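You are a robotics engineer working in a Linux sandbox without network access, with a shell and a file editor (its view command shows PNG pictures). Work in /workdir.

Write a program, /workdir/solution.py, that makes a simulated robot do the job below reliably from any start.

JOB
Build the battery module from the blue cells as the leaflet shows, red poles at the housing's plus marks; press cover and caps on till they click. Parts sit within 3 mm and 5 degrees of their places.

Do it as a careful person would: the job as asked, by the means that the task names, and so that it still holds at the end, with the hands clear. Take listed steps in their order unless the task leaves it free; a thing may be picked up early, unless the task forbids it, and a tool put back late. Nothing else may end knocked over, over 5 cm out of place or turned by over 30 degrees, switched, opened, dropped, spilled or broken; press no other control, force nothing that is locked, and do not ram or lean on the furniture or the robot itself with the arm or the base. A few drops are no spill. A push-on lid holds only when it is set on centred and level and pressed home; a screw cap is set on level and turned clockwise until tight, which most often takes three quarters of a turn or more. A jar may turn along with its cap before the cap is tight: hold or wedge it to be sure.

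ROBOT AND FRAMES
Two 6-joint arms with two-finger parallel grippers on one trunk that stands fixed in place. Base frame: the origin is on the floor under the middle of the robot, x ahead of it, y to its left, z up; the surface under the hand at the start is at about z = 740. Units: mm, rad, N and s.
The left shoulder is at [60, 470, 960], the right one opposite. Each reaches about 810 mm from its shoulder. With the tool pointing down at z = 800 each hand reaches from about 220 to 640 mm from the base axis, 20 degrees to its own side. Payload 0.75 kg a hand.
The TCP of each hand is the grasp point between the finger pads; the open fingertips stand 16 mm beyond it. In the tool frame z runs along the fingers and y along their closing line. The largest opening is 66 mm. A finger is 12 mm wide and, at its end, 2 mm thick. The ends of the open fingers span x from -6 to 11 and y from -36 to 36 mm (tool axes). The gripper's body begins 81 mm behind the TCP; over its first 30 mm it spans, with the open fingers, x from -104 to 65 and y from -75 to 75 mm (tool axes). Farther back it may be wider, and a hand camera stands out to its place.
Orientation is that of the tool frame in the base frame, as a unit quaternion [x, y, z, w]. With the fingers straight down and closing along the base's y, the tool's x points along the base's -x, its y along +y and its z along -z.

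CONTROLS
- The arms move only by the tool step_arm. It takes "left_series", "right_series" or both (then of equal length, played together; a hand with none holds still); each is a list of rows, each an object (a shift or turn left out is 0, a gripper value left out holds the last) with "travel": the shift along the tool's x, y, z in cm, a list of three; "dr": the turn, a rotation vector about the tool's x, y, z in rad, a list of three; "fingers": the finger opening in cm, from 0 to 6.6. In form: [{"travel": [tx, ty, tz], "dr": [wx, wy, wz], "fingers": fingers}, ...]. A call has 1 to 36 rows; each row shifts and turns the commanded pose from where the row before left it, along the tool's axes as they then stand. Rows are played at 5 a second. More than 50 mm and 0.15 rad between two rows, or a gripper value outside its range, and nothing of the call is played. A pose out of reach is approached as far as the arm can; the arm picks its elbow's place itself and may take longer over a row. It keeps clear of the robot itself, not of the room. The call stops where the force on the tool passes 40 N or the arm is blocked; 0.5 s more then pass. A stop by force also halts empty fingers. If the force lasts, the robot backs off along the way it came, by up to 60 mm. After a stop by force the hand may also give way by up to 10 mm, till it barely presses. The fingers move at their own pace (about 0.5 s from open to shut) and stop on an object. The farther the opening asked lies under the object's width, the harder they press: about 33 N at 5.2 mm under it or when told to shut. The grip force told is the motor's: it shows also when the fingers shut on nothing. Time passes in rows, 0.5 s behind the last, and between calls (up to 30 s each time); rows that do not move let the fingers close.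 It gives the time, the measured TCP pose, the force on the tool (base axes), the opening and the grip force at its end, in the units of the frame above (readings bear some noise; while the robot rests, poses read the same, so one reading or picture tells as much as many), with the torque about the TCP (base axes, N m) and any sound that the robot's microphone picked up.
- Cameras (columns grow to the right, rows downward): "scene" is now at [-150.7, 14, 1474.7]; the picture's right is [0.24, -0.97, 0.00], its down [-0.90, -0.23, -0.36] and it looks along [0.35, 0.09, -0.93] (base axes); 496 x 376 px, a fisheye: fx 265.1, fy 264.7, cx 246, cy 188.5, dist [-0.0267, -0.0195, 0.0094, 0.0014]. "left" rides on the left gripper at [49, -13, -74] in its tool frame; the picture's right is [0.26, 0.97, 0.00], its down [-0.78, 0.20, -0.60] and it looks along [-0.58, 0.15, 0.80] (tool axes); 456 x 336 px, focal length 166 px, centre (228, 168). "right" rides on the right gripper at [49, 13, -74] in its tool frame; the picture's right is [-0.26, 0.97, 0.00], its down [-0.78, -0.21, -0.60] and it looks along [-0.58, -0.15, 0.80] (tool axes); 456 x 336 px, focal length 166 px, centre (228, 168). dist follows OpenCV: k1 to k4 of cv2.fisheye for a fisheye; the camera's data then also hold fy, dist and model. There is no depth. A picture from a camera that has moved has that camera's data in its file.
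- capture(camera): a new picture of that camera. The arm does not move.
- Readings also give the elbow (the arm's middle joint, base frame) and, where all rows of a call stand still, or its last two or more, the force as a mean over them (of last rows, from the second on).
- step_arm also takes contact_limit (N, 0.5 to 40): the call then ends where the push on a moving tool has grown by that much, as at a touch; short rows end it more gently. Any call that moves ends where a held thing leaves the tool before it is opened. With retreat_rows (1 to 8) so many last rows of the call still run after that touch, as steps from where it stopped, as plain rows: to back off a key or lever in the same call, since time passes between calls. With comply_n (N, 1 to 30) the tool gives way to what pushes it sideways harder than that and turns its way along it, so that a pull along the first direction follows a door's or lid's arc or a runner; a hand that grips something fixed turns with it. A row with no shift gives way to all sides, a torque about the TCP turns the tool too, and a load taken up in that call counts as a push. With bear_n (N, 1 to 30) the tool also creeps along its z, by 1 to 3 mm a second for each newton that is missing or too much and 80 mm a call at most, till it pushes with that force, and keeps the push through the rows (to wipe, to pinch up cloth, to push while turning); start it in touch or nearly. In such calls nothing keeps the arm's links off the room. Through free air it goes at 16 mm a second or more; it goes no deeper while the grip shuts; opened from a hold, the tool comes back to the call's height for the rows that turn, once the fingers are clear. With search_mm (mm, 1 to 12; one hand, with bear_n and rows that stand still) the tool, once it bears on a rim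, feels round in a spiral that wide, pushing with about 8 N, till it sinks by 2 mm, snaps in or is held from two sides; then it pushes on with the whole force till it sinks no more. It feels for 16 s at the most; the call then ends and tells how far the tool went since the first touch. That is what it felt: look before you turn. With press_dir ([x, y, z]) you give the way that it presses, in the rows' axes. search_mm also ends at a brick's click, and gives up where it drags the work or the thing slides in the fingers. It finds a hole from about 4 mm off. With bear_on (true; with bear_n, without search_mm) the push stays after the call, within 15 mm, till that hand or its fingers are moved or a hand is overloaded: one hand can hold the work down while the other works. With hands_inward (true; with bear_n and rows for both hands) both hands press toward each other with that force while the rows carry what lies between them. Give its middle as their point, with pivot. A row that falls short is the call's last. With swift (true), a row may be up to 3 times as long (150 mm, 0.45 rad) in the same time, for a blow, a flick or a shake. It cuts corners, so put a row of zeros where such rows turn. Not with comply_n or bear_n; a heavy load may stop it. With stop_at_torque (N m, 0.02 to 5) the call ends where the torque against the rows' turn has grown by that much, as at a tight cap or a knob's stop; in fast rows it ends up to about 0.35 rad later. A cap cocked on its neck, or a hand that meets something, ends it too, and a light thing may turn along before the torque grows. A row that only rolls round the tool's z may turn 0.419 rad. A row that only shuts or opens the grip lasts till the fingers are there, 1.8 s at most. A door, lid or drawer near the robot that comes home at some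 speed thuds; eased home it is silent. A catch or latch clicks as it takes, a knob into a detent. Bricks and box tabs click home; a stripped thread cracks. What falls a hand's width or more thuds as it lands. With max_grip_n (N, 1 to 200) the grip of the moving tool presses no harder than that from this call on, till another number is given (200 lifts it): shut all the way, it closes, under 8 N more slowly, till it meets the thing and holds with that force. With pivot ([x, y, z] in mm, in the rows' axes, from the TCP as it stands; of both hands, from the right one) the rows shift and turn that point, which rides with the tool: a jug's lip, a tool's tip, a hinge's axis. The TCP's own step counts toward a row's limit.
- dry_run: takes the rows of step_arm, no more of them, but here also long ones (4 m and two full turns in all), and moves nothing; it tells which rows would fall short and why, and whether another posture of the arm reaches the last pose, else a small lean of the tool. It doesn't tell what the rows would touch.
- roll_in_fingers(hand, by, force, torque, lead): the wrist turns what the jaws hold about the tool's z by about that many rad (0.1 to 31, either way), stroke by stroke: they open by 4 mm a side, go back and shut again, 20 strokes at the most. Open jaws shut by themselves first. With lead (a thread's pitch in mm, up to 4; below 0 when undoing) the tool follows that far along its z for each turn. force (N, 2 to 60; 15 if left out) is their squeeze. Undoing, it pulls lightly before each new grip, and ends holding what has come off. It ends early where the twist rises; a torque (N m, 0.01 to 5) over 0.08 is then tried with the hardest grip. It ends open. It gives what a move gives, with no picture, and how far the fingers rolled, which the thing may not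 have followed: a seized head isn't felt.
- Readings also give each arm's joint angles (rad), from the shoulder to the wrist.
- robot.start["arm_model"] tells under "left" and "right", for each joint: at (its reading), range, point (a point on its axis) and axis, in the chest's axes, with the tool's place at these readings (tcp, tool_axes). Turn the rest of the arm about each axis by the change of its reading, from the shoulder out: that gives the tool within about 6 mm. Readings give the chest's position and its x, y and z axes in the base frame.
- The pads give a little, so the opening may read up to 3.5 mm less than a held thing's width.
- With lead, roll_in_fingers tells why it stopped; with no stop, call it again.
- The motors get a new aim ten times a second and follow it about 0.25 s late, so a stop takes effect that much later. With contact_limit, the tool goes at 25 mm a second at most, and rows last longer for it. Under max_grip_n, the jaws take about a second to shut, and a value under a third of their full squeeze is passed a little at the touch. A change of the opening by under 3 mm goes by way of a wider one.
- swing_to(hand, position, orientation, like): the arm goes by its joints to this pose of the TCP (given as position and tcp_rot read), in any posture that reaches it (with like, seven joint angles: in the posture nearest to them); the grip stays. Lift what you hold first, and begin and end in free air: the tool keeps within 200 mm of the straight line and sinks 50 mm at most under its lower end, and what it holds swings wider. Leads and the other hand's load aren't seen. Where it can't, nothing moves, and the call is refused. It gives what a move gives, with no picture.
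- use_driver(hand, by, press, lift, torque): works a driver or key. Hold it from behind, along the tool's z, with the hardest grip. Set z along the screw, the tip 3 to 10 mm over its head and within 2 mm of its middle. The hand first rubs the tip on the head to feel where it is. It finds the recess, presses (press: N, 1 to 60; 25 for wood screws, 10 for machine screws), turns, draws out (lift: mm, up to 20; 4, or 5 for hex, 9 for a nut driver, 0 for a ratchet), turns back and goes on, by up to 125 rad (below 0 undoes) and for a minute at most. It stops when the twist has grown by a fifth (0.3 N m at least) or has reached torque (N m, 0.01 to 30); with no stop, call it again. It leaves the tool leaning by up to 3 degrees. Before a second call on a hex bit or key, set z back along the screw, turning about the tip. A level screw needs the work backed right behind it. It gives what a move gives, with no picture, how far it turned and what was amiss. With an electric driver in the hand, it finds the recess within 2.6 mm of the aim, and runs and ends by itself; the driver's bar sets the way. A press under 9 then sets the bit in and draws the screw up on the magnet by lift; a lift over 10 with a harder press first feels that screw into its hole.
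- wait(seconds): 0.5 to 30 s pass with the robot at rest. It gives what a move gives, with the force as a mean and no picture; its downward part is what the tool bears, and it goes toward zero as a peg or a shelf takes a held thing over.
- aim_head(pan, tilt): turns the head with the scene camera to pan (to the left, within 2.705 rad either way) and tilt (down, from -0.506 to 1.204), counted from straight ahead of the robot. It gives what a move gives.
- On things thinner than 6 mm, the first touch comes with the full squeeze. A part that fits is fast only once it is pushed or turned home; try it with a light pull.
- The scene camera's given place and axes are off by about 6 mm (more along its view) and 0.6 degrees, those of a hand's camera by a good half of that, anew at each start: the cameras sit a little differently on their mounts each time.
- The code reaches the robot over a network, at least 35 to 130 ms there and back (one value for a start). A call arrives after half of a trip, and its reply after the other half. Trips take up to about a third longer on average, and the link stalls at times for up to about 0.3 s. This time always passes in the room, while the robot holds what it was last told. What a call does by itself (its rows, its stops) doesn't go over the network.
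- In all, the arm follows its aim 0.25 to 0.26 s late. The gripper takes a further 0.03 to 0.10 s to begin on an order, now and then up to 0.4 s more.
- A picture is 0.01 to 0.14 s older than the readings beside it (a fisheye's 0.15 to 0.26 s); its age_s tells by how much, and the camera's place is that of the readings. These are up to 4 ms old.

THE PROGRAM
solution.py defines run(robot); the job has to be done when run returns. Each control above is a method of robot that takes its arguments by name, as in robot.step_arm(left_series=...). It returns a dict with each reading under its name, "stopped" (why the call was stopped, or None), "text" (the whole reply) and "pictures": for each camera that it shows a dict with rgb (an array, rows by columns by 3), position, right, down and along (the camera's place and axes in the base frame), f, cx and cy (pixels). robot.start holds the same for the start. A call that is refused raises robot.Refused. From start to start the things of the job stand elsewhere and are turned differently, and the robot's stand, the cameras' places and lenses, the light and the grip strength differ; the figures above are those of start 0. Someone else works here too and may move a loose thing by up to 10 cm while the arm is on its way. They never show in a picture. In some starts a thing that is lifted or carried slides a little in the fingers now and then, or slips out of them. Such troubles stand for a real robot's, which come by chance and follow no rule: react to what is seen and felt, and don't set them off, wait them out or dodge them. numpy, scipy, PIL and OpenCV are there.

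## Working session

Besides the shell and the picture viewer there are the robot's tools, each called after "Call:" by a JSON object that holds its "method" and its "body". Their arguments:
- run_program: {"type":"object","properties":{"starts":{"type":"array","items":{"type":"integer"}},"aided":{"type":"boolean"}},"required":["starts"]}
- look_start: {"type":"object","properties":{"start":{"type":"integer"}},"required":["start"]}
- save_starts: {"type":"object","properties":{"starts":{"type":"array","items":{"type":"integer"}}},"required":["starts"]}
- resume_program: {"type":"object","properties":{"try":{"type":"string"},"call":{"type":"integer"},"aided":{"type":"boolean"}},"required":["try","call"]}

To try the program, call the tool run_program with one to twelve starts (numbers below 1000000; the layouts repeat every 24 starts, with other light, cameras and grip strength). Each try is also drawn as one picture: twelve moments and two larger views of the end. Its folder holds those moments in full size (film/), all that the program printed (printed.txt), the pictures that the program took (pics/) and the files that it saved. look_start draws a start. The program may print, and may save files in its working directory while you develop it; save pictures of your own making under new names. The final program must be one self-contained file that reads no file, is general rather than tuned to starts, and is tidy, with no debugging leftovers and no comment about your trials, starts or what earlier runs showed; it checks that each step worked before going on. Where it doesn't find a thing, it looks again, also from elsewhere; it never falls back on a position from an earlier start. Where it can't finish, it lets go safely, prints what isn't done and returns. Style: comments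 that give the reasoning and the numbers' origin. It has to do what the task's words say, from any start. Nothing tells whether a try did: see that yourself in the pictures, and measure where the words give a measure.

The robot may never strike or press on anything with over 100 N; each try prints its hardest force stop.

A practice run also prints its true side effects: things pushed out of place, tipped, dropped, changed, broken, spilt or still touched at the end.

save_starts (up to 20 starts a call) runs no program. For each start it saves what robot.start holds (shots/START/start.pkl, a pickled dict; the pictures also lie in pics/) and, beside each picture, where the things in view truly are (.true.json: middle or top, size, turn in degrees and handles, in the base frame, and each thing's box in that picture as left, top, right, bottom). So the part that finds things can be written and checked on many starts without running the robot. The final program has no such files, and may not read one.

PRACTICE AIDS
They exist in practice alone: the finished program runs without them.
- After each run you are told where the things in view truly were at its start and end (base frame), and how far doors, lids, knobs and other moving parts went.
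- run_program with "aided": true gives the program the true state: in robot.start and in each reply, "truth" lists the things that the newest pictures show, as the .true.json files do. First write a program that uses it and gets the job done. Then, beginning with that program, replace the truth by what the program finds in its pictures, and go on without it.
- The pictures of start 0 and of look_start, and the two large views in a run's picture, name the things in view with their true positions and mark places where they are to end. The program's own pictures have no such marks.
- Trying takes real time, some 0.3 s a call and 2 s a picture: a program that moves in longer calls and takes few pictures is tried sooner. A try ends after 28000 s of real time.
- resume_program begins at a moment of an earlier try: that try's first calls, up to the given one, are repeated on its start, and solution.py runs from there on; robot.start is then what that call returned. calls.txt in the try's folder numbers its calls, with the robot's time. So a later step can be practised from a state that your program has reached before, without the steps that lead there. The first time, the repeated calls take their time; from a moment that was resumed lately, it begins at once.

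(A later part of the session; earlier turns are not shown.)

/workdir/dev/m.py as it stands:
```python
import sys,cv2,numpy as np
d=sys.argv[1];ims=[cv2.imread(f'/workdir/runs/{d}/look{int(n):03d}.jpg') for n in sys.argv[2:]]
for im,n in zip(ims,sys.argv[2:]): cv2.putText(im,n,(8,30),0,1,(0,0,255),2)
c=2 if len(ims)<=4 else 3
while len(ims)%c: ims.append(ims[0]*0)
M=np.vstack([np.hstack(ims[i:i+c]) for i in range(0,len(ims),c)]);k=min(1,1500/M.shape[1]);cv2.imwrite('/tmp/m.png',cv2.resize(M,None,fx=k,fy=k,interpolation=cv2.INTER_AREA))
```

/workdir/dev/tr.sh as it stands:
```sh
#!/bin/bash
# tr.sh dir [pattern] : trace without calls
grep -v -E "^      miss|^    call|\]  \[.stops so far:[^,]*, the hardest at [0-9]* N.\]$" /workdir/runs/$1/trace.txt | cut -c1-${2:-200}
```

```bash
cd /workdir && awk '/look#39 /{f=1} /look#42 /{f=0} f' runs/020_start191/trace.txt | sed -e 's/ aim .*//' -e 's/agree .* true/true/' | cut -c1-175 | head -44; awk '/look#48 /{f=1} /look#49 /{f=0} f' runs/020_start191/trace.txt | sed -e 's/ aim .*//' -e 's/agree .* true/true/' | cut -c1-175 | head -30; python3 dev/m.py 020_start191 39 40 41 48
```

```text
    look#39 cell held=False ok=True pres 1.49 true [-259.  270.   45.] yaw 19 tilt 0 err [-1.2  0.9  0.3]
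    call#168 t412 l n7  gap66.0 F[-6  1  5]  
      miss [ 0.2 -0.1  1.9] q [-0.3 -4.8  4.5 -2.1 -3.3  4.6] way [-1.   1.   0.1 -1.  -1.   1. ] fr [1.04] at [-0.099, 1.129, 0.731, -0.801, 0.757, -1.538]
    call#169 t414 l n2  gap63.9 F[-4  2  4]  
    call#170 t415 l n2  gap66.0 F[-6  1  2]  
Setback: the fingers shut to 63.9 mm, not on the cell
 LEG cell [762. 297. 791.] up1.00 left cost 14.7 home False stop [317. 259.] rough True w57 lean 51
    call#171 t421 l n22  gap66.0 F[-22   4   0]  
    call#172 t426 l n22  gap66.0 F[-6  1  5]  
      miss [1.5 1.2 2.7] q [ 0.4 -3.1 -1.7  5.6 -5.  -8. ] way [-0.4  1.   1.  -1.  -1.   1. ] fr [1.04] at [-0.105, 1.096, 0.686, -0.724, 0.796, 1.499]
    look#40 cell held=False ok=True pres 1.56 true [-259.  268.   45.] yaw 22 tilt 0 err [-0.9  1.1  0. ]
    call#174 t428 l n7  gap65.3 F[-6  0 17]  
      miss [ 11.3 -11.   43.7] q [-11.1 -36.9 -34.1 -31.3  -6.5 -20.4] way [-1.  1. -1. -1. -1.  1.] fr [1.05] at [-0.12, 1.126, 0.682, -0.831, 0.731, 1.555]
    call#175 t430 l n8  gap65.5 F[-10  -2  20]  
      miss [ 12.7 -10.1  46.1] q [ -9.2 -34.6 -46.2 -26.9   1.  -27.2] way [ 1.  1. -1. -1. -1.  1.] fr [1.05] at [-0.115, 1.119, 0.696, -0.843, 0.73, 1.571]
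    call#176 t433 l n9  gap65.5 F[-6  0 20]  
      miss [12.6 -8.6 49.4] q [ -7.2 -46.9 -32.  -31.6  -2.2 -20.7] way [ 1.  1. -1. -1. -1.  1.] fr [1.05] at [-0.11, 1.098, 0.735, -0.864, 0.719, 1.6]
Setback: the fingers don't get down to the cell
 LEG cell [761. 297. 791.] up1.00 left cost 14.5 home False stop [330. 161.] rough True w57 lean 51
    call#177 t439 l n20  gap66.0 F[-14   1   4]  
      miss [-0.7  0.8 -4. ] q [ 0.9  3.6  4.1 -1.5 -2.  -1.4] way [-0.6  1.   1.  -1.  -1.   1. ] fr [1.05] at [-0.108, 1.087, 0.723, -0.738, 0.787, 1.489]
    look#41 cell held=False ok=True pres 1.51 true [-263.  266.   45.] yaw 20 tilt 0 err [-0.7  1.   0.2]
    call#179 t441 l n7  gap66.0 F[-18   2  10]  
      miss [ 4.5 -0.8 10.7] q [  0.1  -2.  -25.    5.3   7.1 -21.3] way [ 1.  1. -1. -1. -1.  1.] fr [1.04] at [-0.103, 1.138, 0.742, -0.831, 0.723, 1.599]
    call#180 t443 l n5  gap66.0 F[-17   1   9]  
      miss [ 5.4 -0.6 10.8] q [ -0.4  -1.7 -25.2   4.9   1.8 -14.3] way [ 0.2  1.  -1.  -1.  -1.   1. ] fr [1.04] at [-0.103, 1.131, 0.764, -0.846, 0.709, 1.625]
    call#181 t444 l n5  gap66.0 F[-16   1   8]  
      miss [4.6 1.  9.5] q [  1.8  -2.9 -21.1   9.    3.9 -14.1] way [ 0.2  1.  -1.  -1.  -1.   1. ] fr [1.04] at [-0.101, 1.124, 0.787, -0.855, 0.703, 1.642]
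    call#182 t445 l n2  gap64.4 F[-8  2  7]  
    call#183 t446 l n2  gap66.0 F[-17   1   5]  
Setback: the fingers shut to 64.4 mm, not on the cell
 LEG cell [759. 300. 791.] up1.00 left cost 13.3 home False stop [304.  56.] rough False w25 lean 45
    call#184 t454 l n33  gap59.8 F[-24  10  -3]  
      miss [-0.9 -2.  -8.7] q [ -4.   29.1 -34.3  -6.   20.5   9.5] way [-0.2  1.  -1.  -1.   1.   1. ] fr [1.04] at [-0.393, 1.148, 0.511, 0.686, 0.991, 2.244]
    call#185 t456 l n3  gap59.8 F[20 -9 -6]  
      miss [-0.4  1.5 -9.3] q [  2.   24.1 -23.3  -8.   13.5  11.5] way [ 1. -1.  1.  1. -1. -1.] fr [1.03] at [-0.387, 1.143, 0.522, 0.684, 0.984, 2.246]
    call#186 t457 l n4  gap59.8 F[ 28 -13  -8]  
      miss [ -2.4  -2.  -10. ] q [-4.  17.1 -7.3 -4.   8.5  4.5] way [-1. -1.  1.  1. -1. -1.] fr [1.03] at [-0.393, 1.136, 0.538, 0.688, 0.979, 2.239]
Setback: something is in the way of the left hand
 LEG cell [759. 300. 791.] up1.00 left cost 14.9 home False stop [373. 182.] rough True w57 lean 42
Setback: the cell may not be there at all
    CALL#187 t462 l n19  gap66.0 F[ 16 -11   0]  ['heard:thud']
    call#188 t467 l n19  gap66.0 F[ 9 -9  2]  
      miss [ 1.2 -1.6  0.4] q [ -1.9   6.5 -10.6   3.7   4.5   0.8] way [-1. -1.  1. -1.  1. -1.] fr [1.03] at [-0.867, 0.264, 1.497, 0.154, 1.295, -0.911]
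    look#48 cell held=False ok=True pres 1.54 true [ 86. 149.   7.] yaw 79 tilt 90 err [1.6 1.  1.5]
    CALL#259 t654 r n10  gap66.0 F[-20  -8   4]  ['right hand out of reach, approached as far as the arm can:row 5 (row 5: joint 2 at its end (1 is at the shoulder); short by 
      miss [-0.1  1.1 36.5] q [   2.7 -224.3  342.8   55.1 -128.5 -144.5] way [-0.8  1.  -1.   1.  -1.  -1. ] fr [0.93] at [0.396, 1.229, 0.536, 0.874, 1.016, -1.319]
    call#260 t656 r n7  gap66.0 F[-10  -3   4]  
      miss [ 0.1  1.7 38. ] q [   3.4 -226.6  342.8   56.  -128.5 -143.5] way [-0.9  1.  -1.   1.  -1.  -1. ] fr [0.93] at [0.396, 1.23, 0.536, 0.876, 1.014, -1.321]
    call#261 t658 r n7  gap66.0 F[-3 -2  4]  
      miss [-0.4  2.2 39.1] q [   4.2 -230.8  347.8   56.8 -128.7 -145.5] way [-0.9  1.  -1.   1.  -1.  -1. ] fr [0.93] at [0.396, 1.229, 0.541, 0.878, 1.012, -1.326]
Setback: the fingers don't get down to the cell
 LEG cell [637. -49. 754.] up0.01 right cost 11.6 home False stop [ 568. -226.] rough True w57 lean 51
    call#262 t662 r n8  gap66.0 F[18  7 -6]  
      miss [ 0.1 -0.2 33.3] q [  4.2 -87.2  72.1   8.7 -33.2 -27.8] way [ 1. -1.  1.  1. -1. -1.] fr [0.93] at [0.429, 1.009, 0.909, 1.04, 0.702, -1.484]
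   UNEXPLAINED miss [  4. -87.  72.   9. -33. -28.]
Setback: something is in the way of the right hand
 LEG cell [637. -49. 754.] up0.01 right cost 11.6 home False stop [ 473. -341.] rough True w57 lean 51
    call#263 t664 r n4  gap66.0 F[-13  -5   3]  
      miss [ 0.6  0.3 35. ] q [  4.2 -87.2  67.1   6.7 -30.2 -27.8] way [-1.  1. -1. -1.  1.  1.] fr [0.93] at [0.429, 1.009, 0.904, 1.038, 0.705, -1.484]
    call#264 t666 r n6  gap66.0 F[-16  -6   2]  
      miss [ 3.3  2.4 13.3] q [  1.2 -17.2  -0.9   8.7  -7.2  -9.8] way [-1.  1. -1. -1.  1.  1.] fr [0.94] at [0.426, 1.079, 0.836, 1.04, 0.728, -1.466]
    call#265 t667 r n4  gap66.0 F[-11  -4   3]  
      miss [-1.   0.9  0.5] q [ 1.2 -2.2  4.1  5.7 -0.2  4.2] way [-0.8  1.   0.6 -1.   1.   1. ] fr [0.94] at [0.426, 1.094, 0.841, 1.037, 0.735, -1.452]
```

View /tmp/m.png

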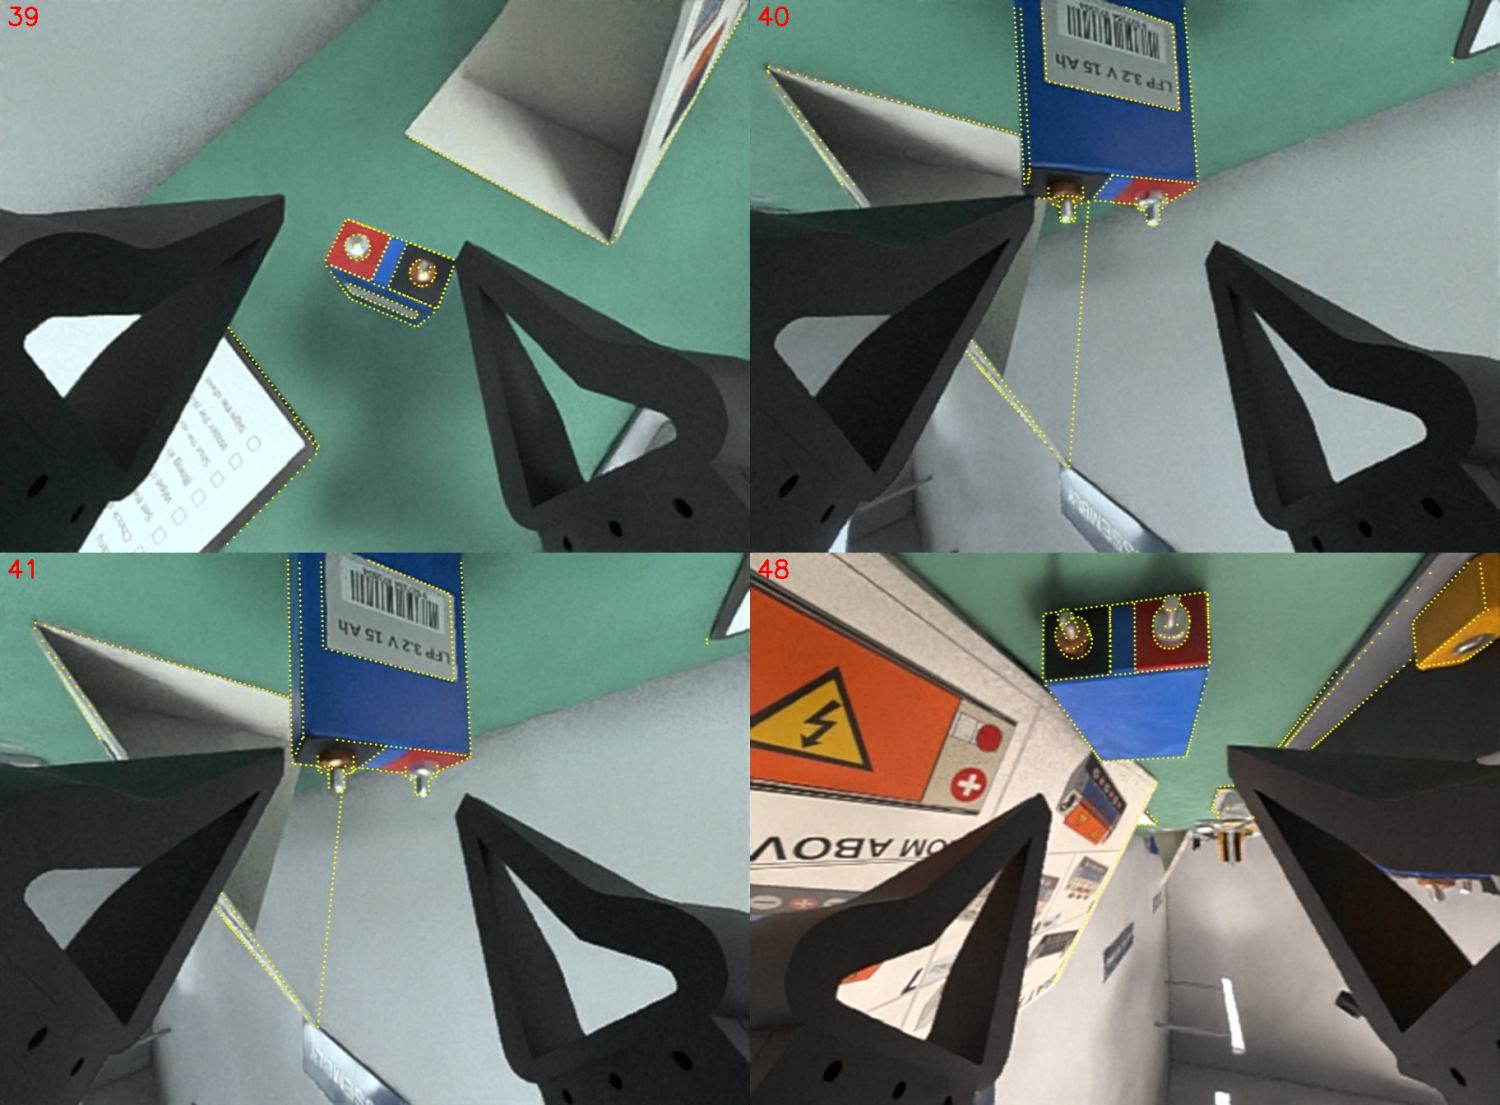

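```bash
cd /workdir && f() { dev/tr.sh $1 200 | grep -v CALL | sed -e 's/agree .* true/true/' | cut -c1-140; }; echo == 170; f 020_start170 | grep -B7 -A2 -E "UNEXPL" ;  f 020_start170 | grep -B22 -A5 -E "does not go"; f 020_start170 | grep -B9 -A3 "does not sit"; echo == 171;  f 020_start171 | grep -B5 -A4 -E "carrier lies"; echo == 178; f 020_start178 | grep -B4 -A4 -E "Setback"; echo == 162;  f 020_start162 | grep -B10 -A8 -E "does not sit"; echo == 173;  f 020_start173 | grep -B6 -A3 -E "does not sit"
```

```text
== 170
   down [-0.8 -0.4 -0.7]
   down [-0.2  0.1 -0.4]
    look#33 cell held=True ok=True pres 1.09 true [-45.   0.  55.] yaw 0 tilt 0 err [ 1.  -0.8 -1. ]
   held misfit 0.26
    look#34 cell held=False ok=True pres 0.93 true [-45.   0.  55.] yaw 0 tilt 0 err [ 1.2 -1.  -0.4]
   misfit 0.22 [-2.8  2.   0.1]
 LEG cell [640. 224. 790.] up1.00 left cost 9.2 home False stop [315.  50.] rough True w57 lean 21
   UNEXPLAINED miss [  0. -20.   3.   5. -10.  -4.]
Setback: something is in the way of the left hand
 LEG cell [640. 224. 790.] up1.00 left cost 8.6 home False stop [316.  38.] rough False w56 lean 45
    look#42 cell held=True ok=True pres 1.41 true [-140. -108.   92.] yaw -43 tilt 0 err [-0.4 -0.  -0.1]
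    look#43 cell held=True ok=True pres 1.16 true [ 13.   2. 162.] yaw -1 tilt 4 err [ 0.9 -0.4  0.7]
    look#44 cell held=True ok=True pres 1.18 true [ 16.   4. 116.] yaw 0 tilt 1 err [-1.4 -0.6 -1. ]
   down [ 2.5  1.  11.7]
    look#45 cell held=True ok=True pres 0.97 true [ 16.   3. 100.] yaw 0 tilt 3 err [-3.  -0.1 -0.8]
   held misfit 14.98
    look#46 cell held=True ok=True pres 1.01 true [ 16.   2. 116.] yaw -1 tilt 4 err [-1.9 -0.1 -1.2]
   down [ 2.2  3.4 10. ]
    look#47 cell held=True ok=True pres 0.92 true [15.  2. 99.] yaw -1 tilt 6 err [-4.1  0.  -1.4]
   held misfit 14.36
    look#48 cell held=True ok=True pres 0.93 true [ 15.   3. 117.] yaw -1 tilt 5 err [-3.8 -0.6 -0.7]
   down [1.  3.3 9.6]
    look#49 cell held=True ok=True pres 0.88 true [ 15.   1. 100.] yaw 0 tilt 6 err [-4.9 -0.1 -2.2]
   held misfit 14.42
    look#50 cell held=True ok=True pres 0.86 true [ 15.   1. 117.] yaw 0 tilt 5 err [-4.6 -0.4 -1.7]
   down [ 1.8  4.8 10.2]
    look#51 cell held=True ok=True pres 0.84 true [15.  2. 99.] yaw 0 tilt 6 err [-4.9 -0.  -0.7]
   held misfit 14.61
    look#52 cell held=True ok=True pres 0.93 true [ 13.   3. 116.] yaw 0 tilt 6 err [-3.1 -0.3 -1.1]
   down [ 1.2  2.9 10.5]
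    look#53 cell held=True ok=True pres 0.86 true [ 15.   2. 100.] yaw -1 tilt 5 err [-3.1 -0.8 -2.1]
   held misfit 14.48
Setback: the cell does not go into its place
    look#54 cell held=True ok=True pres 1.59 true [438.  52.  92.] yaw -5 tilt 5 err [ 2.2 -1.1 -0.4]
    look#55 cell held=False ok=True pres 1.43 true [437.  54.  45.] yaw -4 tilt 0 err [ 2.  -1.4  0.2]
 LEG cell [ 539. -486.  792.] up1.00 right cost 1.7 home True stop None rough False w56 lean 13
    look#56 cell held=False ok=True pres 1.46 true [437.  54.  45.] yaw -4 tilt 0 err [ 1.  -1.4 -0.5]
    look#57 cell held=True ok=True pres 1.50 true [439.  51.  91.] yaw -5 tilt 0 err [-0.3 -0.6 -2.3]
 LEG copper strap [ 389. -163.  745.] up1.00 right cost 1.9 home True stop None rough False w12.8 lean 12
    look#89 copper strap held=False ok=True pres 0.94 true [116. -97.  -1.] yaw -80 tilt 0 err [-0.4 -0.2  0.7]
    look#90 copper strap held=True ok=True pres 0.91 true [117. -97.  45.] yaw -80 tilt 0 err [-0.3 -0.1 -1.1]
    look#91 copper strap held=True ok=True pres 0.77 true [  2.  15. 123.] yaw -1 tilt 1 err [0.  0.1 1.5]
   down [0.7 1.2 1.5]
    look#92 copper strap held=True ok=True pres 0.62 true [  0.  16. 104.] yaw 0 tilt 1 err [-0.7  0.9  1.9]
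   held misfit 0.99
    look#93 copper strap held=False ok=True pres 0.68 true [  0.  17. 104.] yaw 0 tilt 0 err [-0.  -0.   2.1]
   misfit 1.15 [-0.7  1.1  2.3]
Setback: the copper strap does not sit in its place
 LEG copper strap [341.  -9. 745.] up1.00 right cost 1.1 home True stop None rough False w12.8 lean 12
    look#94 copper strap held=False ok=True pres 0.96 true [ -38. -146.   -1.] yaw -40 tilt 0 err [-0.5  0.  -0.1]
    look#95 copper strap held=True ok=True pres 0.89 true [ -38. -145.   45.] yaw -40 tilt 0 err [-0.5 -0.7  0.1]
== 171
    look#48 carrier held=True ok=True pres 0.81 true [273.  96.  58.] yaw -8 tilt 0 err [-0.7  0.5  0.5]
    look#49 carrier held=True ok=True pres 0.87 true [ 379. -112.   85.] yaw -16 tilt 20 err [-0.7 -0.7  0.4]
    look#50 carrier held=False ok=False pres 0.16 true [ 368. -112.    3.] yaw -15 tilt 0 err [ 9.5 -0.5 36.8]
 LEG carrier [ 370. -205.  773.] up0.96 right cost 25.0 home False stop None rough False w58.4 lean 17
    look#51 carrier held=False ok=True pres 0.84 true [ 368. -112.    3.] yaw -15 tilt 0 err [ 0.6 -2.6  6.7]
Setback: the carrier lies otherwise than was thought
 LEG carrier [ 371. -204.  756.] up0.96 left cost 21.8 home False stop [627. 567.] rough True w59 lean 36
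    look#52 carrier held=False ok=True pres 0.80 true [ 368. -112.    3.] yaw -15 tilt 0 err [0.1 0.1 1.4]
Setback: the carrier lies otherwise than was thought
 LEG carrier [ 374. -204.  750.] up1.00 right cost 23.2 home False stop [ 323. -240.] rough False w58.4 lean 1
    look#53 carrier held=False ok=True pres 0.94 true [ 368. -112.    3.] yaw -15 tilt 0 err [ 0.3 -0.2  0.8]
    look#54 carrier held=True ok=True pres 0.89 true [ 369. -114.   47.] yaw -15 tilt 0 err [-0.6 -0.1  0.6]
    look#55 carrier held=True ok=True pres 0.88 true [ 403. -163.   47.] yaw 11 tilt 0 err [-0.3 -0.5  0.8]
== 178
    look#50 cell held=False ok=True pres 1.40 true [ 345. -143.   45.] yaw 43 tilt 0 err [ 0.4 -1.2  1.1]
 LEG cell [ 392. -339.  792.] up1.00 right cost 3.9 home True stop None rough False w56 lean 22
    look#51 cell held=False ok=True pres 1.37 true [ 345. -143.   45.] yaw 43 tilt 0 err [ 0.1 -1.1  0.7]
    look#52 cell held=True ok=True pres 1.42 true [ 345. -144.   91.] yaw 43 tilt 1 err [-0.5 -0.6  0.2]
Setback: the cell can't be built in as it is held
    look#53 cell held=True ok=True pres 1.49 true [ 190. -134.   88.] yaw 87 tilt 1 err [-0.2 -0.9 -0.1]
    look#54 cell held=False ok=True pres 1.30 true [ 191. -134.   45.] yaw 87 tilt 0 err [-0.2 -0.5  0.3]
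 LEG cell [ 401. -184.  791.] up1.00 right cost 4.7 home True stop None rough False w56 lean 31
    look#55 cell held=False ok=True pres 1.53 true [ 191. -134.   45.] yaw 87 tilt 0 err [0.6 0.4 0.3]
== 162
   down [2.8 0.3 6.2]
    look#62 copper strap held=True ok=True pres 0.80 true [-61.  18. 111.] yaw 0 tilt 1 err [ 0.5  0.4 -1.2]
   held misfit 2.11
    look#63 copper strap held=True ok=True pres 0.81 true [-61.  18. 125.] yaw 1 tilt 0 err [ 1.   0.7 -1. ]
   down [ 2.4 -0.9  5.8]
   searched [ 2.  -3.8 -1.3]
    look#64 copper strap held=True ok=True pres 0.66 true [-58.  17. 104.] yaw 0 tilt 0 err [ 1.   0.3 -0.9]
   held misfit 0.88
    look#65 copper strap held=False ok=True pres 0.65 true [-60.  17. 104.] yaw 1 tilt 0 err [ 3.8  0.1 -0.6]
   misfit 1.13 [ 4.   1.1 -0.4]
Setback: the copper strap does not sit in its place
 LEG copper strap [372.  -8. 745.] up1.00 right cost 1.5 home True stop None rough False w12.8 lean 22
    look#66 copper strap held=False ok=True pres 0.93 true [ -36. -115.   -1.] yaw -49 tilt 0 err [ 0.2 -0.7  0.2]
    look#67 copper strap held=True ok=True pres 0.88 true [ -37. -113.   45.] yaw -49 tilt 0 err [ 0.2 -0.9  0. ]
    look#68 copper strap held=True ok=True pres 0.54 true [ -1.  17. 126.] yaw 0 tilt 1 err [-0.1 -0.4  0.3]
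   down [0.6 1.7 1.4]
    look#69 copper strap held=True ok=True pres 0.75 true [ -1.  17. 104.] yaw -1 tilt 1 err [ 0.2 -0.3  0.6]
   held misfit 0.30
    look#70 copper strap held=False ok=True pres 0.37 true [ -1.  17. 104.] yaw -1 tilt 0 err [0.5 0.1 0.7]
== 173
   down [4.6 0.8 3.6]
   down [3.4 0.6 6. ]
    look#32 cell held=True ok=True pres 1.07 true [-45.   1.  59.] yaw 0 tilt 2 err [0.  2.6 1.4]
   held misfit 2.05
    look#33 cell held=False ok=True pres 0.87 true [-45.   0.  55.] yaw 0 tilt 0 err [0.2 2.5 3.9]
   misfit 1.75 [-0.2 -5.4  4.5]
Setback: the cell does not sit in its place
 LEG cell [496.  -3. 805.] up1.00 right cost 3.8 home True stop None rough False w56 lean 30
    look#34 cell held=False ok=True pres 0.88 true [-45.   0.  55.] yaw 0 tilt 0 err [0.4 1.6 1.3]
    look#35 cell held=True ok=True pres 1.02 true [-45.   0. 100.] yaw 0 tilt 0 err [0.1 1.5 0.3]
```

```bash
cd /workdir && dev/tr.sh 020_start170 220 | grep -E -A1 "look#(4[0-7]) " | grep -v CALL; python3 dev/m.py 020_start170 42 43 44 49
```

```text
    look#40 cell held=False ok=True pres 0.95 agree 0.88 d [-0.8 -0.  -0.5] [-0.1  0.8 -0.8] true [-140. -111.   45.] yaw -44 tilt 0 err [-0.8 -0.  -0.6]
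 LEG cell [376.  94. 790.] up1.00 right cost 2.4 home True stop None rough False w56 lean 21
    look#41 cell held=False ok=True pres 1.45 agree 0.81/0.89 d [ 0.1 -0.3  1.8] [-0.1 -0.2  0.4] true [-140. -111.   45.] yaw -44 tilt 0 err [-0.6  0.1  1.3]
    look#42 cell held=True ok=True pres 1.41 agree 0.85 d [ 1.2 -0.4 -1.2] [-0.1 -0.8  1. ] true [-140. -108.   92.] yaw -43 tilt 0 err [-0.4 -0.  -0.1]
    look#43 cell held=True ok=True pres 1.16 agree 0.85/0.88 d [ 3.3 -1.5 -5.4] [-0.9 -2.1 -1.2] true [ 13.   2. 162.] yaw -1 tilt 4 err [ 0.9 -0.4  0.7]
    look#44 cell held=True ok=True pres 1.18 agree 0.84 d [ 3.8  1.1 -0.8] [ 0.7 -2.4 -0. ] true [ 16.   4. 116.] yaw 0 tilt 1 err [-1.4 -0.6 -1. ]
   down [ 2.5  1.  11.7]
    look#45 cell held=True ok=True pres 0.97 agree 0.70 d [-0.3 -0.5  0.1] [-0.3  0.   0.7] true [ 16.   3. 100.] yaw 0 tilt 3 err [-3.  -0.1 -0.8]
   held misfit 14.98
    look#46 cell held=True ok=True pres 1.01 agree 0.76 d [-3.3  0.7 -0.2] [ 0.4  2.1 -0.1] true [ 16.   2. 116.] yaw -1 tilt 4 err [-1.9 -0.1 -1.2]
   down [ 2.2  3.4 10. ]
    look#47 cell held=True ok=True pres 0.92 agree 0.79 d [-1.9  0.9  0.2] [ 0.6  1.2 -0.4] true [15.  2. 99.] yaw -1 tilt 6 err [-4.1  0.  -1.4]
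   held misfit 14.36
```

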